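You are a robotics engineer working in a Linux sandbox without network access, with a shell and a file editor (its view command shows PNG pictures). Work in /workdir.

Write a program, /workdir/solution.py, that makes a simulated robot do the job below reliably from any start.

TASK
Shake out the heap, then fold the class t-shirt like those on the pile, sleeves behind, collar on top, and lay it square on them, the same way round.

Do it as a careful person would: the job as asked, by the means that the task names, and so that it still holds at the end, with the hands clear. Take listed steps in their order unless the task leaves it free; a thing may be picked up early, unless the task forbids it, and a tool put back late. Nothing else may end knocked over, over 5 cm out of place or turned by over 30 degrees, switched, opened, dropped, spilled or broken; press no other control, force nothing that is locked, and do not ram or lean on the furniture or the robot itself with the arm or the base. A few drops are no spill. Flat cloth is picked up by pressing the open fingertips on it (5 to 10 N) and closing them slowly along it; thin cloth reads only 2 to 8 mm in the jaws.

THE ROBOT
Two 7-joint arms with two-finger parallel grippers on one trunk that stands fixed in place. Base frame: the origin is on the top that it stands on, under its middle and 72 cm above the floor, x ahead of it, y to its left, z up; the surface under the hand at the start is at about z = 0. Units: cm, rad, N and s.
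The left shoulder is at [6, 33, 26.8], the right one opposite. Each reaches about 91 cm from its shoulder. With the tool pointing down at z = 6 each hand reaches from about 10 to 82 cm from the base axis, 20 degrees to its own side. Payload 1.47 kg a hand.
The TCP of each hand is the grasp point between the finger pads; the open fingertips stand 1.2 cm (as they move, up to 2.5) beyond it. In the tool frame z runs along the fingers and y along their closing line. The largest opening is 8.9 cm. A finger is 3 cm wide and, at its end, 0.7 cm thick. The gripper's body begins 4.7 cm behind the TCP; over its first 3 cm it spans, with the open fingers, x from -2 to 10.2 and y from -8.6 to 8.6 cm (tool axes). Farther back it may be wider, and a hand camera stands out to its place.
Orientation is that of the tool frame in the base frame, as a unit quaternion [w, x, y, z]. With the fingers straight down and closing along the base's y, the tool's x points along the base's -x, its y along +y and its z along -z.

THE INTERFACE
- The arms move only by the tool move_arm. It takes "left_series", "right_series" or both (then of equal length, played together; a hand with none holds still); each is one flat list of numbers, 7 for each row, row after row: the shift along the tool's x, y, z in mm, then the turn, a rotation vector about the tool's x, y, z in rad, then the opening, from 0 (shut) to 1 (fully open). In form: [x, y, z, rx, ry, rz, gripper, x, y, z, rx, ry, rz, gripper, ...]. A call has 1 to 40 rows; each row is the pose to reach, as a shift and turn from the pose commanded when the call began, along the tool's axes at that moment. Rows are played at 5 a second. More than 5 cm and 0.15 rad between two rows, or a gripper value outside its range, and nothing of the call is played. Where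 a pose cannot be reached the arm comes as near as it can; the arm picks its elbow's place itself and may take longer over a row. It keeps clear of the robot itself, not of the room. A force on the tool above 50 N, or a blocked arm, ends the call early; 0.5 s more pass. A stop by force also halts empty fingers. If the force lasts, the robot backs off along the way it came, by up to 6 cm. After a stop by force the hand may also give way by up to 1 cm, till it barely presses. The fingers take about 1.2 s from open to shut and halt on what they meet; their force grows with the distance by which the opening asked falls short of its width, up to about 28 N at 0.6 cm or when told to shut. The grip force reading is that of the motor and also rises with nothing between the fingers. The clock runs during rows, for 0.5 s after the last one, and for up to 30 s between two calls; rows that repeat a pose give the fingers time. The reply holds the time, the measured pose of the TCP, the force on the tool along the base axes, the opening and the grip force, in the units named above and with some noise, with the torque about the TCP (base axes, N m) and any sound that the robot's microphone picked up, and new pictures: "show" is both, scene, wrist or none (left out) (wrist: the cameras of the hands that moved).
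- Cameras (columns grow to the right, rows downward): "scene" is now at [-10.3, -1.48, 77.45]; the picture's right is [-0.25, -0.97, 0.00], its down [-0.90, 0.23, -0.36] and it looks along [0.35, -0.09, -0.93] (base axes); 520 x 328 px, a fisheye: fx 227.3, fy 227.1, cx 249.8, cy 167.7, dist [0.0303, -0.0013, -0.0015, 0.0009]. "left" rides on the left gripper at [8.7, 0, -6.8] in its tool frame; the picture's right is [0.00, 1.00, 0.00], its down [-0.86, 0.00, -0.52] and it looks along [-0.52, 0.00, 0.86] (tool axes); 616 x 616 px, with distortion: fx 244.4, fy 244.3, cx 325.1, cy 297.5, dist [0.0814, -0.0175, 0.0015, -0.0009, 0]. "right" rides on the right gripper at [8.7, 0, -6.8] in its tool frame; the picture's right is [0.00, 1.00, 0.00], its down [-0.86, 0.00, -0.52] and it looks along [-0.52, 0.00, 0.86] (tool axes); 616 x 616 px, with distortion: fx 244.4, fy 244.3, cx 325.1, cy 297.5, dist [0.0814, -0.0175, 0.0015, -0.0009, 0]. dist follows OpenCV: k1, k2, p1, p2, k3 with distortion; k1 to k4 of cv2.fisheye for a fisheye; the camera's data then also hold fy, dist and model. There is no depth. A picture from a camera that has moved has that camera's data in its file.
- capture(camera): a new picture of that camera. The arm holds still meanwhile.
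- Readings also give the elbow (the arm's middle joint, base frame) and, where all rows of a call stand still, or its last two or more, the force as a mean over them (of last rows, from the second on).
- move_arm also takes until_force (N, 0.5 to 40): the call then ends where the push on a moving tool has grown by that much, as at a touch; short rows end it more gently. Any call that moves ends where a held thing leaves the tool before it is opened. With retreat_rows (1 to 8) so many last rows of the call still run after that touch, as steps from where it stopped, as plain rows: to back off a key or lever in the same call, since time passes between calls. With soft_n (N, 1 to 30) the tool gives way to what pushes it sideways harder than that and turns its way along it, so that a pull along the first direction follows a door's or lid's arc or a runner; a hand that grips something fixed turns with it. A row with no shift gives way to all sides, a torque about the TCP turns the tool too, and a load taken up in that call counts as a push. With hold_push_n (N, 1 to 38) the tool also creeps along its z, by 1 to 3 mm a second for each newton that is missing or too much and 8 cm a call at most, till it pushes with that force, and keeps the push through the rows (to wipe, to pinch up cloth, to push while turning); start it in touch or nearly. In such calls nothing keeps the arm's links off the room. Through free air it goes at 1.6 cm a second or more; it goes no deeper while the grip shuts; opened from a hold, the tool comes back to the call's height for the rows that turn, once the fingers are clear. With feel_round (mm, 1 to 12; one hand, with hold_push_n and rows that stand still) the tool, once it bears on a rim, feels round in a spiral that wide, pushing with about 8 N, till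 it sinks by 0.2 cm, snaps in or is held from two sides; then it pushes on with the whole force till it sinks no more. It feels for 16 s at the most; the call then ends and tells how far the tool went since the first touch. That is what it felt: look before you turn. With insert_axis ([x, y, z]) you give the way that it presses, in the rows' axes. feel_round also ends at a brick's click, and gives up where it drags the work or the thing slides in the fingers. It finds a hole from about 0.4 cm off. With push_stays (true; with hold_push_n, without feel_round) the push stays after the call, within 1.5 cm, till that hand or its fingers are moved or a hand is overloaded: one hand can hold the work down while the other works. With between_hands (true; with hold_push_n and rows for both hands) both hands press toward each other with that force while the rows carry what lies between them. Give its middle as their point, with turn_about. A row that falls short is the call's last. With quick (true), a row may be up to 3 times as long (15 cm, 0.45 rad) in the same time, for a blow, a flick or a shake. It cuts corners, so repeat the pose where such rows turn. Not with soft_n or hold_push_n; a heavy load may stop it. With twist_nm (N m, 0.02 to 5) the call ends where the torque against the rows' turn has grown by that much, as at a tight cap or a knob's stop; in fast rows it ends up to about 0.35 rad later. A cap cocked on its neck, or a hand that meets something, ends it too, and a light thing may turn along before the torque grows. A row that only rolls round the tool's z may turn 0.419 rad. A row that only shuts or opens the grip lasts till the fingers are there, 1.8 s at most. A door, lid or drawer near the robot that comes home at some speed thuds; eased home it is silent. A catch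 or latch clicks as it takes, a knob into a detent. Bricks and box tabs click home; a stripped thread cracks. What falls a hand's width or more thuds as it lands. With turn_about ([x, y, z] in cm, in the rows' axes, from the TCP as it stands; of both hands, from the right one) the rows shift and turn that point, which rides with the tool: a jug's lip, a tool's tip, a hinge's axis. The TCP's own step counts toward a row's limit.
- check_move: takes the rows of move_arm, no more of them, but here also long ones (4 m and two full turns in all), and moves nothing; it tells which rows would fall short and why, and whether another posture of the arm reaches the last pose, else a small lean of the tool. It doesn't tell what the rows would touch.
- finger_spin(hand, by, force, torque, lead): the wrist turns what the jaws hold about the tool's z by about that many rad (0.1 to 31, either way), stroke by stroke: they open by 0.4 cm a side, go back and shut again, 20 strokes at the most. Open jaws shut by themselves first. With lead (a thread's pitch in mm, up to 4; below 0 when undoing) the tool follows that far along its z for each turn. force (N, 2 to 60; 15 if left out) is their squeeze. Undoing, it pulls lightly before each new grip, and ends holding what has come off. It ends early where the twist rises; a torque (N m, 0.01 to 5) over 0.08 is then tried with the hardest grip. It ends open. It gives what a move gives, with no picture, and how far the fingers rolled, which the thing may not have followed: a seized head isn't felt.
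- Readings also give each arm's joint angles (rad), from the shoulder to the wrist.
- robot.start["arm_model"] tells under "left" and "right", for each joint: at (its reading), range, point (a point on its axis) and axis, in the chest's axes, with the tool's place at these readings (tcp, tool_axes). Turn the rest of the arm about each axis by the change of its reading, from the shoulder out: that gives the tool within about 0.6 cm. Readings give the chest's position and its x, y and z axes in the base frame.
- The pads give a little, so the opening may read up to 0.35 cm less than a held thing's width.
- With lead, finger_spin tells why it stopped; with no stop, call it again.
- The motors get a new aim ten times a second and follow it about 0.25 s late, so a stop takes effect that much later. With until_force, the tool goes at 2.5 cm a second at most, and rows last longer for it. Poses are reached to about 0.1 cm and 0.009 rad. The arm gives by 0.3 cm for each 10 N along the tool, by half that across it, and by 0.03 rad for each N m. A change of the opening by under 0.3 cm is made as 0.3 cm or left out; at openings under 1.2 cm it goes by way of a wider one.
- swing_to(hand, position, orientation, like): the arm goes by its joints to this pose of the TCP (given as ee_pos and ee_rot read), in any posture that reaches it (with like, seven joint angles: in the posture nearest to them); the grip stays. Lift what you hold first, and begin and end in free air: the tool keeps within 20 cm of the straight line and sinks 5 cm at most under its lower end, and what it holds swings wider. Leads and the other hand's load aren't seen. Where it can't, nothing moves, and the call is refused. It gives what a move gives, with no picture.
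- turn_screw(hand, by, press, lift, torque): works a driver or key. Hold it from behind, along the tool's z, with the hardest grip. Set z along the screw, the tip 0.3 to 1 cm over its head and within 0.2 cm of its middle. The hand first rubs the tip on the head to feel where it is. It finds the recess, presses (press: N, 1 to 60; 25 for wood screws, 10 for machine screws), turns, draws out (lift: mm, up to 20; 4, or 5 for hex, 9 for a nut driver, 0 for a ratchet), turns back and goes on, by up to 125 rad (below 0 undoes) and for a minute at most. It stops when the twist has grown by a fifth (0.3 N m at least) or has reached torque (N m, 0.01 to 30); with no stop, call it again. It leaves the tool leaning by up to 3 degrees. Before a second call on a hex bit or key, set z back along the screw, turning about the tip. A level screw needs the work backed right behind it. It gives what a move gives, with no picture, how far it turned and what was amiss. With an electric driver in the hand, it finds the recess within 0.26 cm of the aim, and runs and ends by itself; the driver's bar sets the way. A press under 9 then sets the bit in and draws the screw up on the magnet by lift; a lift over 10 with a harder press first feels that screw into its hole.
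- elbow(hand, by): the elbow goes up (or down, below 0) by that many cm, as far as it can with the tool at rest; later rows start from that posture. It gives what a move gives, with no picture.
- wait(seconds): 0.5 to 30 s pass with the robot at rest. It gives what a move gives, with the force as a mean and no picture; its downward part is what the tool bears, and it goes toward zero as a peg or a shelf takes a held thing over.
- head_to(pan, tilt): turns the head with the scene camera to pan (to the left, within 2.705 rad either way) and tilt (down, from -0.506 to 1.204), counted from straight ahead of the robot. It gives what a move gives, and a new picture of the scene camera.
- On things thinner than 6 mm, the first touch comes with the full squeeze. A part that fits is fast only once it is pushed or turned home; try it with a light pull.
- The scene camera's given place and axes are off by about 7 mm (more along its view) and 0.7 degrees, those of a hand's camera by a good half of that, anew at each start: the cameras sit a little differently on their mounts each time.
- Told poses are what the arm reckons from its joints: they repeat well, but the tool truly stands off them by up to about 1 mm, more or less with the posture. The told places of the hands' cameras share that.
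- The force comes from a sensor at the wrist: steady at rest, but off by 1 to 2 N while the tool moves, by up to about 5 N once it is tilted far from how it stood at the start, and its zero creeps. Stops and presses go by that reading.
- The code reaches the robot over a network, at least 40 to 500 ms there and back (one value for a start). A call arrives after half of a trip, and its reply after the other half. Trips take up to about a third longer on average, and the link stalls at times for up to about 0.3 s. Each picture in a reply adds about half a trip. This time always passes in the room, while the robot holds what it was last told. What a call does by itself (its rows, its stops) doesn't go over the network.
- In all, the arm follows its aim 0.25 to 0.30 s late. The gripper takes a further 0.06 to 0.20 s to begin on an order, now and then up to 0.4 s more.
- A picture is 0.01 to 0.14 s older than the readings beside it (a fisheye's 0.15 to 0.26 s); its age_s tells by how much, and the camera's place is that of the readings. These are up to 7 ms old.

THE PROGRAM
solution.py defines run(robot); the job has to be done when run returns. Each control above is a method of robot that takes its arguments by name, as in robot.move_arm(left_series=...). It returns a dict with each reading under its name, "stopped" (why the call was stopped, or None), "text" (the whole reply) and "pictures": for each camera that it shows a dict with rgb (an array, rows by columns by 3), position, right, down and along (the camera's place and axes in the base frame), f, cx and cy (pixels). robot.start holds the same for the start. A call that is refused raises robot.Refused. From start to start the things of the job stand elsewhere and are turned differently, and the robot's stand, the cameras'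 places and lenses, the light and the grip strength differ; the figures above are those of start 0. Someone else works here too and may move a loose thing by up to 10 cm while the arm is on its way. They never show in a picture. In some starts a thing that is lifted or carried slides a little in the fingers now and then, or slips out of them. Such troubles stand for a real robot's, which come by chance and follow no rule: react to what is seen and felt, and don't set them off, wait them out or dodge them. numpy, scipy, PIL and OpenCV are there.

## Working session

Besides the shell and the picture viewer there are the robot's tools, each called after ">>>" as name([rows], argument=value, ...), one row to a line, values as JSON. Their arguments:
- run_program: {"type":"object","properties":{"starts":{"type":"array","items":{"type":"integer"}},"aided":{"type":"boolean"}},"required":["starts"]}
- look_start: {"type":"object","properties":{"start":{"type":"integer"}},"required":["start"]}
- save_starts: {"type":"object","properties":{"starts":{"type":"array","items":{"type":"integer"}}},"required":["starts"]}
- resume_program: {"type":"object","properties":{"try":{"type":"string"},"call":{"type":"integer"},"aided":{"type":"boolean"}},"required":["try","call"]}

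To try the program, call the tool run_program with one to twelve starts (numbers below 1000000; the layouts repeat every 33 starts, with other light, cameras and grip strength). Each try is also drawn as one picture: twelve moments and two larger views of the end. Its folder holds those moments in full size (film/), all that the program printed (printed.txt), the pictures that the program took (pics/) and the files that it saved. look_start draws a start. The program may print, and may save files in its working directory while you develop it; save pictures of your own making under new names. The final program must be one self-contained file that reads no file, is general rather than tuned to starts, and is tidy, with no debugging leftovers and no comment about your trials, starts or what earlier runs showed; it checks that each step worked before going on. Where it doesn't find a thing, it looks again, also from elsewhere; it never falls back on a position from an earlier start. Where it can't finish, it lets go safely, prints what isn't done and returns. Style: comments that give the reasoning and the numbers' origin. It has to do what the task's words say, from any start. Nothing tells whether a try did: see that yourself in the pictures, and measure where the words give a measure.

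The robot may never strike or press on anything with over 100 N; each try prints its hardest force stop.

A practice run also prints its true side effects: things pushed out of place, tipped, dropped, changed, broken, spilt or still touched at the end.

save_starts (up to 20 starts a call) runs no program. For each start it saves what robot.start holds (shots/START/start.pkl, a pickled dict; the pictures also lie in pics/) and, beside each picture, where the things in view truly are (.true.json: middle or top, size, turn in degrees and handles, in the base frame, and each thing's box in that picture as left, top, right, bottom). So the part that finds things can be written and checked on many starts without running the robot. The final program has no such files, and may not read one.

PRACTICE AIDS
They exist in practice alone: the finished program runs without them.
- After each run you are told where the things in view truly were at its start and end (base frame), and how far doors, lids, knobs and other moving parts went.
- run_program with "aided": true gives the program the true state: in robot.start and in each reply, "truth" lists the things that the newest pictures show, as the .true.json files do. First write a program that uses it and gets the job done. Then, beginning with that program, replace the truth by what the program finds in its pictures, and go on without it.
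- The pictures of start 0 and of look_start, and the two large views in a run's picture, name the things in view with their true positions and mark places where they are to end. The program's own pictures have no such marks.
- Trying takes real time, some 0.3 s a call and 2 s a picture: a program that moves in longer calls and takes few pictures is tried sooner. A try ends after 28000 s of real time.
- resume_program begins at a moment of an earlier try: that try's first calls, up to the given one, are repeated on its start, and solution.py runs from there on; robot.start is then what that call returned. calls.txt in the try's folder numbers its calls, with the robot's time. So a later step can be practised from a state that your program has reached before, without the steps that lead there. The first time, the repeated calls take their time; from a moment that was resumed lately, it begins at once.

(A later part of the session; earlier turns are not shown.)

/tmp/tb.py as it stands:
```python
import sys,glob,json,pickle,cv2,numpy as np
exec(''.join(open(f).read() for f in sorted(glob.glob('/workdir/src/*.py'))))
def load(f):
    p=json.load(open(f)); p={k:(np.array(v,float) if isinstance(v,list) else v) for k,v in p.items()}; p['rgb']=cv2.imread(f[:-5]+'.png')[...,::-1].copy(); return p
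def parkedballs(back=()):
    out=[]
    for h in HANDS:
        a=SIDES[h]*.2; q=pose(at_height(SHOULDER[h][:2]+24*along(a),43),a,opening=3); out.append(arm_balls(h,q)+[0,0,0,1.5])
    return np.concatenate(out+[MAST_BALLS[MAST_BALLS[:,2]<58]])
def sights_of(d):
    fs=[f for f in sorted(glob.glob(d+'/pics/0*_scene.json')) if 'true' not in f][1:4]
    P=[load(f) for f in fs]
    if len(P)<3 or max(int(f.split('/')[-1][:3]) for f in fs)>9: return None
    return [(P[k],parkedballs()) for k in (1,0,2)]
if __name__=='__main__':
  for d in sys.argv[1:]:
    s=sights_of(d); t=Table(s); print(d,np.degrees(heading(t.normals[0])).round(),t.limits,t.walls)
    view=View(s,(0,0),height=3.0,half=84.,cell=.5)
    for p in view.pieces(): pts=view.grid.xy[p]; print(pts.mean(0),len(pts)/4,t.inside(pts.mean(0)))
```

```bash
cd /workdir; cat src/i_pile.py src/j_job.py; cat dev/dbg.py dev/e15.py; cat /tmp/w2.py; cat /tmp/ed.py
```

```text
# ---------------------------------------------------------------- onto the pile

# The mast stands between the place for folding and the pile, and cloth held in two hands cannot pass it;
# held in one, the packet would fall apart. So it is pushed past the mast, lying flat, and lifted from there.
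ON_PACKET = 0.6  # the height of its layers under the fingers
FOLD_INSET = 2.5  # the pinch lies this far inside the fold, with the outer finger just beyond it
# Turns of the hands there, and their costs: best with the jaws closing across the fold and the camera outward.
FOLD_TURNS = {np.pi: 0.0, 2.7: 0.3, 0.7: 1.0}
MAST_X = -5.0  # where the mast stands at the height of the wrists


class Packet:
    """The folded shirt as seen: its frame lies in the middle and heads toward the fold."""

    def __init__(self, view, near):
        frame, _, self.width = squared(view.points, near)
        back = frame.local(view.points)[:, 0].min()  # the tips of the collar
        front = np.nanmedian(edges(frame.local(view.points)[:, ::-1], np.linspace(-0.35, 0.35, 7) * self.width)[1])
        self.frame, self.length, self.view = Frame(frame.place([(back + front) / 2, 0]), frame.angle), front - back, view
        self.cloth = patch(-self.length / 2, self.length / 2, self.width / 2)

    def faults(self, pile, slack=0.0):
        """What keeps it from passing as neatly folded, by the task's measures and slack cm more."""
        local = self.frame.local(self.view.points)
        off = np.subtract([self.length, np.ptp(np.percentile(local[:, 1], [1, 99]))], [pile.length + ROUNDING, pile.width + ROUNDING])
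        beyond = np.abs(local) - [self.length / 2, self.width / 2]
        checks = {"is not of the pile's size": np.abs(off).max() < 2.5 + slack,
                  "has cloth sticking out": beyond.max() < 2.0 + slack,
                  "is not square": self.view.area(self.view.mask) > 0.85 * (self.length - slack) * (self.width - slack),
                  "is rumpled": self.view.roughness() < 11 + slack,
                  "does not show its print": self.view.shows_print()}
        return [fault for fault, passed in checks.items() if not passed]

    def holds(self, track, side, turns, lean=0.0):
        """Local ways of both hands at the ends of the fold.

        turns count from the cameras facing each other, round toward the fold; lean swings the fingertips toward the collar.
        """
        local = self.frame.local(self.view.points)
        right, left = np.mean(edges(local, self.length / 2 - FOLD_INSET - np.array([0, 1, 2])), 1)
        half = np.fmin(np.fmax((left - right) / 2, self.width / 2 - 1.5), self.width / 2) - SIDE_INSET
        ways = abreast(track, half, side, np.multiply(turns, [side, -side]))
        return {h: changed(way, lean=np.multiply.outer(lean, [-1, 0])) for h, way in ways.items()}


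class Piler(Folder):
    def __init__(self, robot):
        super().__init__(robot)
        self.last_seen = None  # the frame of the packet

    def object_to(self, faults):
        if faults:
            raise Setback("the folded shirt " + " and ".join(faults))

    def see_packet(self, near, slack=1.0):
        packet = Packet(self.look(near.place(patch(-11, 11, 10)), level=1.8), near)
        self.last_seen = packet.frame
        self.object_to(packet.faults(self.room.pile, slack))
        return packet

    def as_packet(self, view):
        """The shirt as a packet, if it was folded before and still lies so, with its print toward the fold."""
        middle, angle, length, _ = box(view.points)
        if not self.last_seen or not view.shows_print() or length > self.room.pile.length + 6:
            return None
        packet = Packet(view, Frame(middle, max(angle + QUARTERS, key=lambda a: np.cos(a - self.last_seen.angle))))
        return packet if packet.frame.local(view.picture)[:, 0].mean() > 0 and not packet.faults(self.room.pile) else None

    def gates(self):
        """Frames in the gaps between the post and the pedestals, heading toward the pile's side of the robot."""
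        for shoulder in SHOULDER.values():
            pedestal = shoulder[:2]
            middle = unit(pedestal) * (np.linalg.norm(pedestal) + POST_RADIUS - PEDESTAL_RADIUS) / 2
            yield Frame(middle, heading(left_of(pedestal) * np.sign(left_of(pedestal)[0] * self.room.pile.frame.origin[0])))

    def find_station(self, packet):
        """A gate, and a place beyond it where both hands get at the packet's fold."""
        pile, plans = self.room.pile, []
        beyond, front = np.sign(pile.frame.origin[0] - MAST_X), packet.length / 2 - FOLD_INSET
        options = [packet.holds([(front, ON_PACKET)], side, (2.7, 2.7)) for side in (1, -1)]
        for gate in self.gates():
            def fit(frames):
                way = [Frame(gate.origin + share * (frames.origin - gate.origin),
                             gate.angle + share ** 2 * wrap(frames.angle - gate.angle)) for share in (0.4, 0.7, 1)]
                firm = self.room.table.inside(frames.place([(front, b) for b in (-6.5, 6.5)])).min(-1) - 1.5
                return np.min([self.room.for_sliding(step.place(packet.cloth)).min(-1) for step in way] + [firm], 0)

            def cost(frames):
                corners = frames.place([(front, b) for b in (-packet.width / 2, packet.width / 2)])
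                wrong_side = np.maximum(3 - beyond * (corners[..., 0] - MAST_X), 0).max(-1)
                return (wrong_side + 0.7 * np.abs(wrap(frames.angle + np.pi - pile.frame.angle))
                        + 0.5 * np.abs(wrap(frames.angle - gate.angle)) + 0.04 * np.linalg.norm(frames.origin - gate.origin, axis=-1))

            station, margin = self.room.best_frame(fit, (0, 0), [options], gate.place([12, 0]), 16, cost, enough=2.5)
            plans.append((margin - cost(station), gate, station))
        return max(plans, key=lambda plan: plan[0])[1:]

    def slide(self, hand, way, force=4.0):
        """Presses the open fingertips lightly on the packet, which makes it follow them as a whole."""
        if np.linalg.norm(flange(way)[:, :2] - SHOULDER[hand][:2], axis=1).min() < 22:
            # So close by its own base the arm has to lay its elbow over, which it keeps up in plain rows only.
            self.travel({hand: way[0] + pose(9 * UP)})
            self.set_elbow(hand, -SWIVEL)
            self.go({hand: way[:1] + pose(0.3 * UP)})
            pressing = {}
        else:
            self.touch_down({hand: way[0]})
            pressing = {"hold_push_n": force}
        for first in range(1, len(way), 4):
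            if first == 1 or not pressing:
                self.play({hand: [self.where(hand)] * (5 if first == 1 else 2)}, hold_push_n=force)
            part = {hand: changed(way, tip=at_height(way, self.where(hand)[Z]))[first:first + 4]}
            if not self.go(part, step=2, **pressing) or not self.arrived(part, 3.0):
                break
        self.let_go(hand, span=way[0, OPENING])

    def push(self, packet, goals):
        """Slides the packet over the table through the frames in goals; returns it as then seen."""
        lead = 3.0  # the fingers stand this far ahead of its middle, so that they mostly pull

        def margins(ways):
            (way,) = ways.values()
            turned = np.pi * (np.cos(way[..., :1, TURN] - packet.frame.angle) < 0)
            cloth = self.room.for_sliding(Frame(way[..., :2], way[..., TURN] + turned).place(packet.cloth - [lead, 0]))
            return np.concatenate([self.room.for_arms(ways, folded=9.5), cloth], -1)

        frames = [packet.frame] + goals
        keys = pose([at_height(frame.origin, ON_PACKET) for frame in frames], np.unwrap([frame.angle for frame in frames]), opening=7)
        way = resampled(keys, np.linspace(0, len(keys) - 1, 13))
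        way[:, :2] += lead * along(way[:, TURN])
        give = np.outer([0] + [1] * 11 + [0], (2, 0, 0.2, 0, 0)) + (0, 0, 0, 0.15, 0.02)
        options = [{h: facing(h, way + pose(turn=turn))} for h in HANDS for turn in (0, np.pi)]
        ways = self.choose(options, give=give, enough=1.5, margins=margins)[1]
        if self.room.for_arms(ways, folded=9.5).min() < -2:
            raise Setback("there is no room to push the packet along")
        ((hand, way),) = ways.items()
        self.slide(hand, way)
        end = self.where(hand)
        angle = packet.frame.angle + end[TURN] - way[0, TURN]
        return self.see_packet(Frame(end[:2] - lead * along(angle), angle))

    def tow(self, packet):
        """Brings the packet through the gap between the post and a pedestal, till the hands have room to lift it.

        Returns it as then seen, and the ways for lifting it.
        """
        gate, station = self.find_station(packet)
        for arrivals in (0, 0, 0, 1, 1, 2):
            off = np.linalg.norm(packet.frame.origin - station.origin) + 10 * abs(wrap(packet.frame.angle - station.angle))
            if off < 8:
                ways, room = self.lifting_ways(packet)
                if room > (-2 if off < 3 else -arrivals):
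                    return packet, ways
            ahead, aside = gate.local(packet.frame.origin)
            if ahead > -6 or gate.local(station.origin)[0] < -17:
                goals = [station]
            elif abs(aside) < 6 and abs(wrap(packet.frame.angle - gate.angle)) < 0.35:
                goals = [Frame(gate.place([-6, 0]), gate.angle), station]
            else:
                # The mouth of the gate, or as near to it as the table allows.
                mouths = Frame(gate.place([(-17, b) for b in range(-5, 6)]), np.full(11, gate.angle))
                rooms = np.minimum(self.room.for_sliding(mouths.place(packet.cloth)).min(-1), 3)
                goals = [mouths[np.argmax(rooms - 0.1 * np.abs(np.arange(-5, 6)))]]
            packet = self.push(packet, goals)
        raise Setback("there is no room to lift the packet onto the pile")

    def lifting_ways(self, packet):
        """The ways that lift the packet by its fold and lay it on the pile, collar first; and their room."""
        pile, start = self.room.pile, packet.frame
        target = Frame(pile.frame.origin, start.angle + wrap(pile.frame.angle + np.pi - start.angle))
        front, hang = packet.length / 2 - FOLD_INSET, packet.length - FOLD_INSET - 0.5
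        shares = np.linspace(0, 1, 7)
        # Let go, the ridge in the pinches falls open, which carries the fold 1.5 cm on.
        lay = np.c_[front - 1.5 - (hang + 0.5) * (1 - shares), pile.height + 1.3 + (hang - 1) * (1 - shares)]
        lay = np.vstack([lay[0] + [0, 2.5], lay])
        # It is carried in a bow, so that what hangs keeps off the bar under the mast.
        away = pose(np.outer(10 * np.sin(np.linspace(0, np.pi, 5)), [np.sign(pile.frame.origin[0] - MAST_X), 0, 0]))
        options, costs = [], []
        for side, *turns in itertools.product((1, -1), FOLD_TURNS, FOLD_TURNS):
            lift = start.ways(packet.holds([(front, z) for z in (ON_PACKET, 4, 12, 21)], side, turns))
            # Near the mast the wrists have to stay back while the fingertips reach the collar's end.
            for lean in (0, 0.35, 0.7, 1.0):
                end = target.ways(packet.holds(lay, side, turns, lean + (0.35 - lean) * np.r_[0, shares] ** 2))
                for h in HANDS:
                    end[h] = changed(end[h], turn=lift[h][0, TURN] + target.angle - start.angle)
                carry = swing(at_row(lift, -1), at_row(end, 0))
                ways = joined(lift, {h: way + away for h, way in carry.items()}, at_row(end, slice(1, None)))
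                options.append({h: facing(h, way) for h, way in ways.items()})
                costs.append(0.5 * lean + sum(FOLD_TURNS[turn] for turn in turns))
        give = np.array([AT_PINCH] + [(0, 0, 0.2, 0.3, 0.5)] * 13 + [(0, 0, 0.12, 0.2, 0.3)] * 2)
        return self.choose(options, costs, give, enough=1.5, tries=8)[1:]

    def lift_onto_pile(self, ways):
        self.pinch(ways, DEEP_SPAN, lifted=at_row(ways, 1))
        # Close by the mast a hand may fall a little short; that is put right on the pile.
        for part, step in ((slice(2, 4), 3), (slice(4, 9), 3), (slice(9, None), 2)):
            self.move(at_row(ways, part), within=4.0, step=step)
        self.let_go(*HANDS, span=DEEP_SPAN)

    def see_on_pile(self, packet):
        """How far the packet lies off the pile's middle, and what else is amiss.

        Its outline merges with the pile's, so its print tells where it lies.
        """
        pile = self.room.pile
        view = self.top_view(self.photograph(*self.overhead(pile.frame.origin)), pile.frame.origin, pile.height + 2.3)
        if not view or not view.shows_print():
            return np.zeros(2), ["does not show its print"]
        off = pile.frame.local(view.picture).mean(0) + packet.frame.local(packet.view.picture).mean(0)
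        local = pile.frame.local(view.points)
        beyond = np.r_[local.max(0), -local.min(0)] - np.tile([pile.length + ROUNDING, pile.width + ROUNDING], 2) / 2
        checks = {"does not lie square on the pile": beyond.max() < 2.5 and np.abs(off).max() < 2.5,
                  "is not of the pile's size": (beyond[:2] + beyond[2:]).max() < 3,
                  "is rumpled": view.roughness() < 12 and len(view.picture) > 0.7 * len(packet.view.picture)}
        return off, [fault for fault, passed in checks.items() if not passed]

    def square_up(self, packet):
        """Nudges the packet to the pile's middle; returns what is still amiss."""
        pile = self.room.pile
        off, faults = self.see_on_pile(packet)
        for _ in range(2):
            if not 1.7 < np.linalg.norm(off) < 6:
                break
            # It follows the fingers for about 70 % of their way; they stand ahead of its middle, so as to pull.
            stroke = pile.frame.place([at_height(off * (1 - share / 0.7) - 3 * unit(off), pile.height + 1) for share in (0, 1)])
            options = [{h: facing(h, pose(stroke, turn, opening=7))} for h in HANDS for turn in pile.frame.angle + QUARTERS]
            _, ways, room = self.choose(options, give=AT_PINCH)
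            if room < -1:
                break
            self.slide(*next(iter(ways.items())), force=3)
            off, faults = self.see_on_pile(packet)
        return faults


# ---------------------------------------------------------------- the job

LAST_START = 1000.0  # s; no new attempt begins later, and one takes some 500 s


class Job(Piler):
    def __init__(self, robot):
        super().__init__(robot)
        self.on_pile = False

    def has_time(self):
        return self.now["t"] < LAST_START and self.setbacks < 25

    def object_to(self, faults):
        """With no time left to fold it anew, a packet with faults still goes onto the pile."""
        if self.has_time():
            super().object_to(faults)

    def find_shirt(self, sights):
        """The view of the shirt on the table: by the head's pictures, by new ones, or by a hand's over the zone."""
        for turn in (0.0, 0.4, -0.4):
            if not sights:
                self.travel({})
            pieces = self.cloth_on_table(sights or self.look_round(turn))
            view = pieces and self.look(max(pieces, key=len)[::5], level=2.0, needed=False)
            if view:
                return view
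            sights = None
        return self.look(self.zone + patch(-20, 20, 20), level=2.0)

    def put_down(self):
        """What a hand still holds up is laid out in the zone, so that it does not fall on anything."""
        try:
            high = sorted((h for h in self.holding if self.where(h)[Z] > 8), key=self.width)
            self.let_go(*(self.holding - set(high[-1:])), rise=4)
            if high:
                self.draw_out(high[-1], DROP)
        except (Setback, self.robot.Refused) as trouble:
            print("The shirt is let go where it is:", trouble)
        self.let_go(*self.holding)

    def take_off_pile(self):
        pile = self.room.pile
        spot = pile.frame.place([[0, 0, pile.height + 1]])
        ways = self.choose([{h: facing(h, pose(spot, turn))} for h in HANDS for turn in EIGHTHS], give=AT_PINCH)[1]
        self.pinch(ways)
        self.on_pile = False
        self.draw_out(*ways, DROP)
        self.let_go(*ways)

    def prepare(self):
        """Finds the table and the pile, and the places to work at; returns the head's pictures."""
        sights = self.survey()
        self.zone = self.find_zone()
        self.plan_laying()
        self.plan_opening([-side for side in self.laying])
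        return sights

    def attempt(self):
        """Does the job from what is now seen; returns what is amiss at the end."""
        if self.holding:
            self.put_down()
        if self.on_pile:
            self.take_off_pile()
        view = self.find_shirt(None if self.spreading else self.prepare())
        packet = self.as_packet(view) or self.see_packet(self.fold(*self.lay_flat(view)), slack=0.0)
        # The pile may have been moved meanwhile.
        self.room.pile = self.measure_pile(self.room.pile.frame.origin, self.room.pile.height) or self.room.pile
        packet, ways = self.tow(packet)
        self.lift_onto_pile(ways)
        self.on_pile = True
        faults = self.square_up(packet)
        self.object_to(faults)
        return faults and "the folded shirt " + " and ".join(faults)

    def work(self):
        while True:
            try:
                return self.attempt()
            except (Setback, self.robot.Refused) as trouble:
                if not self.has_time():
                    raise
                self.setbacks += 1
                print(f"At {self.now['t']:.0f} s: {trouble}.")

    def stand_clear(self):
        if self.holding:
            self.put_down()
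        if self.room:
            self.travel({})


def run(robot):
    job = Job(robot)
    for step in (job.work, job.stand_clear):
        try:
            amiss = step()
        except (Setback, robot.Refused) as trouble:
            amiss = trouble
        if amiss:
            print(f"Not done: {amiss}.")


# ---- development only
import time, pickle, sys, os
_T0 = time.time(); _N = [0]; LIMIT = [1e9]
class Overtime(BaseException): pass
def LOG(*a):
    open('log.txt', 'a').write(' '.join(str(x) for x in a) + '\n')
def print(*a): LOG('SAYS', *a)
def F(a, k=1): return ','.join(f'{v:.{k}f}' for v in np.ravel(a))
def who(n=2, skip=('go', 'play', 'call', 'move', '_logged', 'who', 'wrapper', 'lk')):
    fr = sys._getframe(1); names = []
    while fr and len(names) < n:
        if fr.f_code.co_name not in skip and fr.f_code.co_name[0] not in '_<': names.append(fr.f_code.co_name)
        fr = fr.f_back
    return '<'.join(names)
_call = Arms.call
def _logged(self, name, **kw):
    if time.time() - _T0 > LIMIT[0]: raise Overtime()
    l = _call(self, name, **kw); _N[0] += 1
    LOG(f"{_N[0]} [{time.time()-_T0:.0f} t={l['t']:.1f} c={time.process_time():.0f}] {who()} " + ' '.join(f"{h[0].upper()} {F(self.where(h)[:6])} w{l[h+'_grip_width']} F{l[h+'_wrist_force'][2]:.0f} q{F(l[h+'_joint angles'])}" for h in HANDS), (l.get('stopped') or '')[:150], ' '.join(x[:200] for x in l['text'].split('\n') if 'short' in x))
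    return l
Arms.call = _logged
def truth(r, tag=''):
    T = [t for t in r.get('truth', []) if 'teal' in t['name']]
    if not T: return None
    T = T[0]; LOG(f"   truth {tag} own {T['own_corners']} neck {T['neck']} open {T['lies_open']} top {T['top_z']} corners {T['corners']}"); return T
def ident(robot):
    for s in range(33):
        d = pickle.load(open(f'/workdir/shots/{s}/start.pkl', 'rb'))
        if np.allclose(d['left_ee_pos'], robot.start['left_ee_pos'], atol=.1) and np.allclose(d['right_ee_pos'], robot.start['right_ee_pos'], atol=.1): return s
_V = [0]
def snap(view, tag, marks=(), half=32):
    c = view.colours; g = np.exp(c[..., 2]); im = np.clip(np.stack([g * np.exp(c[..., 1]), g, g * np.exp(c[..., 0])], -1) * 1.15, 0, 255).astype('u1')
    im[~view.seen] = 40
    if view.mask is not None:
        im[view.mask & ~ndimage.binary_erosion(view.mask)] = (255, 255, 0)
        if view.area(view.mask) < 600 and max(box(view.points)[2:]) < 30: half = 20
    im = np.ascontiguousarray(im)
    for m in marks:
        i = (np.asarray(m)[:2] - view.grid.corner) / view.grid.cell; cv2.circle(im, (int(i[1]), int(i[0])), 1, (0, 0, 255), -1)
    n = im.shape[0] // 2; k = min(n, int(half / view.grid.cell)); im = im[n - k:n + k, n - k:n + k][::-1, ::-1]
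    _V[0] += 1; cv2.imwrite(f'v{_V[0]:02d}_{tag}.png', im)
    pickle.dump((view.grid.corner, np.packbits(view.mask), view.mask.shape, view.picture.astype('f2')), open(f'v{_V[0]:02d}.pkl', 'wb'))
def after(cls, name, f):
    o = getattr(cls, name)
    def wrapper(self, *a, **k):
        r = o(self, *a, **k); f(self, r, *a); return r
    setattr(cls, name, wrapper)
def _looked(self, view, *a):
    if view is None: LOG('   nothing seen'); return
    T = truth(self.shot, 'look')
    snap(view, f'{_N[0]}' + who(1)[:9], T['own_corners'] + [T['neck']] if T else ())
after(Eyes, 'look', _looked)
def _picture(self, camera):
    self.shot = self.robot.capture(camera=camera); _N[0] += 1; return self.shot['pictures'][camera]
Arms.picture = _picture
def _chosen(self, r, *a):
    lean = max(np.linalg.norm(w[0, LEAN]) for w in r[1].values())
    if who(1) not in ('let_go', 'height_by_sight', 'take_sleeves') and who(2) != 'spreading_ways<take_sleeves' and (r[2] < .5 or who(1) in ('lifting_ways',)): LOG('   room', who(1), ''.join(h[0] for h in r[1]), r[0], round(float(r[2]), 1), 'lean0', F(lean, 2))
after(Hands, 'choose', _chosen)
after(Hands, 'find_way', lambda self, r, *a: r[1] > 1.2 and LOG('   lack', ''.join(h[0] for h in r[0]), F(r[1])))
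def _flat(self, r, view, laid):
    f, l, w = squared(view.points, Frame(laid.origin, laid.angle + np.pi), .08, .5); a, b = edges(f.local(view.points), np.linspace(.05, .85, 9) * l)
    LOG('   FLAT' if r else '   notflat', f't={self.now["t"]:.0f}', F([l, w]), 'print', len(view.picture) // 16, F(f.local(view.picture).mean(0) - [l, 0]) if len(view.picture) else '', F(b, 0), F(-a, 0), 'rough', F(view.roughness(), 0))
after(Layer, 'lies_flat', _flat)
def _faults(self, r, pile, *a):
    loc = self.frame.local(self.view.points); v = self.view
    LOG('   packet', F(self.frame.origin, 0), F(np.degrees(wrap(self.frame.angle)), 0), 'LW', F([self.length, self.width]), 'w', F(np.diff(edges(loc, [9, 4.5, 0, -4, -7]), axis=0)), 'out', F((np.abs(loc) - [self.length / 2, self.width / 2]).max(0)),
        'fill', F(v.area(v.mask) / self.length / self.width, 2), 'pr', F(self.frame.local(v.picture).mean(0)) if len(v.picture) else '', 'rough', F(v.roughness(), 0), *r)
after(Packet, 'faults', _faults)
def _tv(pic, middle, height, o=Eyes.top_view):
    v = o(pic, middle, height); _tv.last = v; return v
Eyes.top_view = staticmethod(_tv)
def _onpile(self, r, packet):
    p, v = self.room.pile, _tv.last; loc = p.frame.local(v.points); T = truth(self.shot, 'end')
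    snap(v, f'{_N[0]}pile', [*p.frame.place([(a * 11.45, b * 9.45) for a in (-1, 0, 1) for b in (-1, 0, 1)])], 20)
    LOG('   ONPILE', f't={self.now["t"]:.0f}', 'off', F(r[0]), 'ext', F(loc.max(0)), F(-loc.min(0)), 'w', F(np.diff(edges(loc, [-9, -4.5, 0, 4, 7]), axis=0)), 'rough', F(v.roughness(), 0), *r[1])
    if T: LOG('   END corners', F(p.frame.local(T['corners'])), 'own', F(p.frame.local(T['own_corners'])), 'neck', F(p.frame.local(T['neck'])), 'top', T['top_z'])
after(Piler, 'see_on_pile', _onpile)
after(Folder, 'fold_side', lambda self, r, v, f, s, *a: LOG('   side', F(np.diff(edges(f.local(r.points), [3, 11, 19, 27, 35]), axis=0)), 'rough', F(r.roughness(), 0)))
after(Piler, 'find_station', lambda self, r, *a: LOG('   station', F(r[1].origin), F(np.degrees(wrap(r[1].angle)), 0)))
after(Hands, 'pinch', lambda self, r, *a: who(1) in ('tuck_under', 'lift_onto_pile') and LOG('   held', F([self.width(h) for h in HANDS if h in self.holding], 2)))
after(Eyes, 'measure_pile', lambda self, p, *a: LOG('pile', *((F(p.frame.origin), F(np.degrees(p.frame.angle)), F([p.length, p.width, p.height])) if p else ())))
after(Layer, 'take_sleeves', lambda self, r, v, *a: LOG('   sleeves', r, 'print', len(v.picture) // 16))
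after(Opener, 'take_diagonal', lambda self, r, *a: LOG('   diag'))
after(Layer, 'lay_by_hem', lambda self, r, *a: LOG('   hem', [s for s, (f, _) in self.laying.items() if f is r], F(a[1])))
def keep(j):
    pickle.dump(dict(table=vars(j.room.table), pile=(j.room.pile.frame.origin, j.room.pile.frame.angle, j.room.pile.length, j.room.pile.width, j.room.pile.height), zone=j.zone), open('state.pkl', 'wb'))
def _planned(j, *a):
    LOG('final', *[f'{n}{s}: {F(f.origin, 0)} {F(np.degrees(wrap(f.angle)), 0)}' for n, d in (('L', {f'{s}{"e" * (t is OVER_EDGE)}': f for s, (f, t) in j.laying.items()}), ('S', j.spreading)) for s, f in d.items()]); keep(j)
    j.call('head_to', pan=0 if j.zone[0] > 0 else -2.7, tilt=1.2)
after(Opener, 'plan_opening', _planned)
_usable = usable
def usable(plans):
    LOG('bf', *[f'{s}: {F(p[0])}' for s, p in plans.items()]); return _usable(plans)
def guarded(f):
    def run(robot):
        import traceback
        try: f(robot)
        except Overtime: LOG('OVERTIME')
        except Exception: LOG(traceback.format_exc())
    return run
_run = run

def _lenient(self, faults):
    if faults: LOG('   FAULT', faults)
    if self.packet_size > 29 or 'does not show its print' in faults: Piler.object_to(self, faults)
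Job.object_to = _lenient
after(Packet, 'faults', lambda p, r, *a: setattr(Job, 'packet_size', max(p.length, p.width)))
after(Piler, 'see_on_pile', lambda *a: setattr(Job, 'packet_size', 0))
after(Layer, 'lies_flat', lambda j, r, *a: r and LIMIT.__setitem__(0, 5800))

@guarded
def run(robot):
    LIMIT[0] = 4000
    _run(robot)
import sys,re; sys.path.insert(0,'/tmp')
import tb
from tb import *
old=wrist
def new(hand,q,gain=.6):
    end,down=flange(q),fingers(q); angle=bearing(hand,end); outward=along(angle)
    slope,inner=elbow_up(hand,end-WRIST_OFFSET*at_height(outward,0))
    pitch=slope+inner-1.72-np.sum(q[...,LEAN]*outward,-1)
    angle=angle-gain*np.arctan2(np.sum(q[...,LEAN]*left_of(outward),-1),np.maximum(np.sin(np.minimum(pitch,1.57)),.2))
    outward=at_height(along(angle),0)
    return end-WRIST_OFFSET*unit(outward-down*np.sum(outward*down,-1,keepdims=True))
def g(Q):
    b={h:arm_balls(h,Q[h]) for h in HANDS}
    return min(gap(b[h][SWINGING],b[OTHER[h]]) for h in HANDS)-1.5
ok=[]
for f in sorted(glob.glob('runs/02[4-9]_*/log.txt')):
    for l in open(f):
        m=re.match(r'\d+ \[.*?\] (\S+) L (\S+) w\S+ F\S+ q(\S+) R (\S+) w\S+ F\S+ q(\S+)',l)
        if m:
            Q={h:np.r_[eval(m[a]),0] for h,a in (('left',2),('right',4))}
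            if np.linalg.norm((Q['left']-Q['right'])[:2])>35 and 'other arm' not in l: continue
            r=[]
            for w in (old,new,lambda h,q:new(h,q,.9)): tb.wrist=w; r.append(g(Q))
            if 'other arm' in l: print(f[5:-8],m[1],np.round(r,1),m[2],m[4],re.findall('short by [0-9.]+',l))
            else: ok.append(r)
ok=np.array(ok); print(len(ok),np.percentile(ok,[0,1,3,10],axis=0).round(1))
def sub(p,a,b):
    p='/workdir/src/'+p if '/' not in p else '/workdir/'+p
    s=open(p).read(); assert s.count(a)==1,(p,s.count(a),a); open(p,'w').write(s.replace(a,b))
def between(p,a,b,new):
    p='/workdir/src/'+p if '/' not in p else '/workdir/'+p
    s=open(p).read(); i=s.index(a); j=s.index(b,i) if b else len(s); open(p,'w').write(s[:i]+new+s[j:])
```

```bash
cd /workdir; cat dev/e17.py; cat dev/mocks.sh; cat dev/lg.sh; cat /tmp/op.py; cat /tmp/dbgm.py; ls dev runs | head -80
```

```text
# cloth-free run on the robot: pictures of the cloth are faked after the survey
CL = [np.array([(90, 90), (91, 90), (90, 91.)])]
def inside(poly, xy):
    g = Grid((0, 0), 100, .25); im = np.zeros(g.xy.shape[:2], 'u1'); cv2.fillPoly(im, [np.round((poly - g.corner) / .25)[:, ::-1].astype('i4')], 1); i = np.clip(((xy - g.corner) / .25).astype(int), 0, 799); return im[i[..., 0], i[..., 1]] > 0
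def fake(self, camera):
    self.shot = {}; PF = self.room.pile.frame
    p, ax = self.measured(camera); pic = dict(self.robot.start['pictures'][camera]); pic.update(position=p + ax @ [8.7, 0, -6.8], right=ax @ [0, 1, 0], down=ax @ unit([-.86, 0, -.52]), along=ax @ unit([-.52, 0, .86]), dist=[0] * 5)
    v, u = np.mgrid[:616, :616].astype('f4'); rays = pic['along'] + ((u - pic['cx']) / pic['f'])[..., None] * pic['right'] + ((v - pic['cy']) / pic['fy'])[..., None] * pic['down']
    hit = lambda z: (pic['position'] + rays * ((z - pic['position'][2]) / np.minimum(rays[..., 2:], -.05)))[..., :2]
    im = np.zeros((616, 616, 3), 'u1') + np.array([190, 150, 85], 'u1'); im[inside(CL[0], hit(.8))] = (45, 100, 80)
    if len(CL) > 1: im[np.linalg.norm(hit(.8) - CL[1], axis=-1) < 3] = (210, 130, 40)
    l = PF.local(hit(self.room.pile.height)); im[(abs(l[..., 0]) < 10.9) & (abs(l[..., 1]) < 9)] = (45, 100, 80); im[(abs(l[..., 0] + 5) < 3) & (abs(l[..., 1]) < 4)] = (210, 130, 40)
    pic['rgb'] = im; return pic
def sym(p): p = np.array(p, float); return np.r_[p, p[::-1] * [1, -1]]
def hook(cls, name, f):
    o = getattr(cls, name)
    def wrapper(self, *a, **k): f(self, *a, **k); return o(self, *a, **k)
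    setattr(cls, name, wrapper)
def put(p, *pr): CL[:] = [p, *pr]
hook(Opener, 'draw_out', lambda j, h, w: put(j.drawing[h].place(sym([(-5, 1), (5, 7), (30, 2)]))))
cnt = [0]
def ld(j, ways, frame):
    if who(2).endswith('<spread'):
        cnt[0] += 1; put(frame.place(sym([(0, 15), (21, 15), (25, 22), (29, 20)]) if cnt[0] > 1 else np.array([(1, 8), (22, 22), (27, 20), (27, -20), (22, -22)])))
    else:
        put(frame.place(TT), frame.place([15, 0])); lk.f = frame; lk.n = 0
TT = sym([(-1, 5), (3, 15), (7, 23), (15, 20), (15, 15.3), (40, 15.3)])
def lk(j, expected, *a, **k):
    if who(1) == 'fold_side':
        lk.n += 1; put(lk.f.place(np.clip(TT, [-9, -8.0], [99, 99 if lk.n == 1 else 8.0])), lk.f.place([15, 0]))
    if who(2) == 'see_packet<attempt' and hasattr(lk, 'f'): put(lk.f.place(sym([(2, 9.2), (24.5, 8.2)])), lk.f.place([18, 0]))
hook(Opener, 'lay_down', ld)
hook(Eyes, 'look', lk)
def putp(f): put(f.place(sym([(-11.2, 9.2), (11.2, 8.2)])), f.place([5, 0]))
hook(Piler, 'push', lambda j, pk, frames: putp(frames[-1]))
hook(Piler, 'lift_onto_pile', lambda j, w: put(np.array([(90, 90), (91, 90), (90, 91.)])))
Arms.width = lambda self, h: max(0.4, self.now[h + '_grip_width'])
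def _el(self, r, hand, swivel):
    if swivel: LOG('   elbow', hand, swivel, self.now[hand + '_elbow'], 'want z', F(posture(hand, self.where(hand), swivel)[1]))
after(Hands, 'set_elbow', _el)

@guarded
def run(robot):
    sid = ident(robot); LOG('layout', sid); LIMIT[0] = 1500
    j = Job(robot); j.survey(); j.zone = j.find_zone(); j.plan_laying(); j.plan_opening([-s for s in j.laying])
    Arms.picture = fake
    if j.zone[0] < 0:
        put(j.zone + along(np.arange(12) * np.pi / 6) * [9, 11])
        near = j.fold(*j.lay_flat(j.look(j.zone + patch(-9, 9, 9)))); lk.f
        put(lk.f.place(sym([(2, 9.2), (24.5, 8.2)])), lk.f.place([18, 0]))
    else:
        g = min(j.gates(), key=lambda g: -j.room.pile.outside(g.origin)); near = Frame(g.place([-17, 0]), g.angle); putp(near)
        g = j.find_station(j.see_packet(near))[0]; near = Frame(g.place([-17, 0]), g.angle); putp(near)
    packet = j.see_packet(near)
    packet, ways = j.tow(packet)
    j.lift_onto_pile(ways)
    j.square_up(packet); j.travel({}); LOG('DONE')
cd /workdir; export OMP_NUM_THREADS=1 OPENBLAS_NUM_THREADS=1; echo "$@" | tr ' ' '\n' | xargs -P2 -I{} sh -c "python3 dev/mock.py {} $MV"
for s in "$@"; do echo "== $s $(grep -v '^[0-9]' /tmp/mock$s/log.txt | grep -v '^pile\|   packet\|^None\|Traceback\|held\|flat\|FLAT\|   side\|^layout\|diag\|ONPILE\|\^\^' | tr -s ' ' | tr '\n' ';' | sed 's/room //g; s/lean0 //g; s/tuck_under/t/g; s/lifting_ways/T3/g; s/ print [0-9]*//g; s/\] [0-9.]*;/];/g' | cut -c1-${W:-620}) $(grep '^[0-9]' /tmp/mock$s/log.txt | tail -1 | cut -d' ' -f1,3,4)"; done
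python3 - "$@" <<'P'
import sys,cv2,numpy as np,os
ims=[cv2.imread(f'/tmp/mock{s}/plan.png') for s in sys.argv[1:] if os.path.exists(f'/tmp/mock{s}/plan.png')]; N=min(5,len(ims)); ims+=[ims[0]*0]*(-len(ims)%N)
cv2.imwrite('v/a.jpg',np.vstack([np.hstack(ims[i:i+N]) for i in range(0,len(ims),N)]))
P
# lg.sh run starts...: the lines of the log that are not calls, and the calls that stopped
r=$1; shift
for s in "$@"; do echo "== $s: $(sed -e 's/ q[-0-9.,]*//g' runs/${r}_start$s/log.txt | grep -v 'truth \|^bf\|Traceback\|File \|\^\^\|^\[\]\|   held' | awk '/^[0-9]+ \[/{n=$1; if ($0 ~ /stopped|short|blocked/ && $0 !~ /as much as was asked/) {sub(/ L .* F-?[0-9]+ /," "); print substr($0,1,170)}; next} {print "@" n " " substr($0,1,190)}' | tr -s ' ' | tr '\n' ';')"; done
import sys,re,os; sys.path.insert(0,'/tmp')
from tb import *
for d in sorted(glob.glob('runs/027_*')+glob.glob('runs/029_*')):
    L=open(d+'/log.txt').read(); n=L.count('ONPILE')
    if not n: continue
    p=[eval(x) for x in re.findall(r'^pile (\S+) (\S+) (\S+)',L,re.M)[-1]]; fr=Frame(p[0],np.radians(p[1])); H=p[2][2]
    fs=[f for f in sorted(glob.glob(d+'/pics/*.json'),key=lambda f:int(os.path.basename(f).split('_')[0])) if 'true' not in f and 'scene' not in f][-n:]
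    for f,e in zip(fs,re.findall(r'END corners (\S+) own (\S+) neck (\S+)',L)):
        pic=load(f); level=H+1.6; v=Eyes.top_view(pic,fr.origin,level); eye=fr.local(pic['position']); loc=fr.local(v.points)
        loc=eye+(loc-eye)*(1+.06*loc[:,:1]/(pic['position'][2]-level))
        T=np.r_[np.reshape(eval(e[0]),(-1,2)),np.reshape(eval(e[1]),(-1,2)),[eval(e[2])]]
        lo,hi=np.percentile(loc,[.5,99.5],axis=0)
        bk,ft=edges(loc[:,::-1],np.linspace(-3,3,7)+(lo[1]+hi[1])/2)
        print(d[5:],'max',np.r_[loc.max(0),-loc.min(0)].round(1),'pct',np.r_[hi,-lo].round(1),'T',np.r_[T.max(0),-T.min(0)].round(1),'LW',np.ptp(loc,axis=0).round(1),(hi-lo).round(1),np.ptp(T,axis=0).round(1),'fill %.2f'%(len(loc)/16/np.prod(hi-lo)),'neck %.1f/%.1f'%(ft.min(),T[-1,0]),'r%.0f'%v.roughness())
KINDS='wall below mastH mastA self span j1 roll lean'.split()
def _why(self, r, *a):
    if r[2] < VARW and who(1) != 'let_go':
        m = self.margins(r[1]); names=[h[0]+k for h in ([x for x in self.holding if x not in r[1]]+list(r[1])) for k in KINDS]+['arms']*2
        LOG('   why', who(1), [(i, names[np.argmin(x)], round(float(x.min()),1)) for i,x in enumerate(m) if x.min()<0.3], {h:F(w[0,:6]) for h,w in r[1].items()})
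VARW=0
after(Hands,'choose',_why)
def _whyway(self, r, starts, goals, h):
    if r[1] > 2.5:
        ways={**{k:q for k,q in starts.items() if k not in goals},**r[0]}
        m=self.room.for_arms(ways); names=[k[0]+n for k in ways for n in KINDS]+['arms']*2
        LOG('   whyway', [(i, names[np.argmin(x)], round(float(x.min()),1)) for i,x in enumerate(m) if x.min()<0], {k:(F(starts[k][:6]),F(goals[k][:6])) for k in goals})
after(Hands,'find_way',_whyway)
def _st(self, r, packet):
    gate, st = r; front = packet.length / 2 - FOLD_INSET; t=self.room.table
    LOG('   stwhy', 'slide', F(self.room.for_sliding(st.place(packet.cloth)).min()), 'firm', F(t.inside(st.place([(front, b) for b in (-7, 7)]))), 'pile', F(self.room.pile.outside(st.place(packet.cloth)).min()))
    for turns in ((2.7,2.7),(np.pi,2.3)):
        ways=st.ways(packet.holds([(front, ON_PACKET)], -1, turns)); m=self.room.for_arms(ways)[0]; names=[k[0]+n for k in ways for n in KINDS]+['arms']*2
        LOG('   ', [(n,round(float(x),1)) for n,x in zip(names,m) if x<2])
after(Piler,'find_station',_st)
dev:
base0.py
cam.py
cat.py
cl.sh
dbg.py
ds.py
dv.py
e10.py
e11.py
e12.py
e13.py
e14.py
e15.py
e16.py
e17.py
e7.py
e8.py
e9.py
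kin.py
lay.py
lg.sh
mock.py
mocks.sh
mont.py
pl.py
pl2.py
raw.py
sheet.py
sw.py
t1.py
t2.py
t3.py
t4.py
t5.py
tabs.pkl
top.py
tops.py
vp.py
vs.py
x0.py
x1.py
x1_flap.py
xl.sh
xp.py

runs:
002_start1
004_start1
005_start3
005_start4
006_start10
006_start12
006_start13
006_start15
006_start16
006_start18
006_start3
006_start4
006_start5
006_start6
006_start8
006_start9
007_start0
007_start1
007_start10
007_start12
007_start13
007_start18
007_start3
007_start4
007_start5
007_start6
007_start8
007_start9
008_start0
008_start1
008_start10
008_start11
008_start14
```

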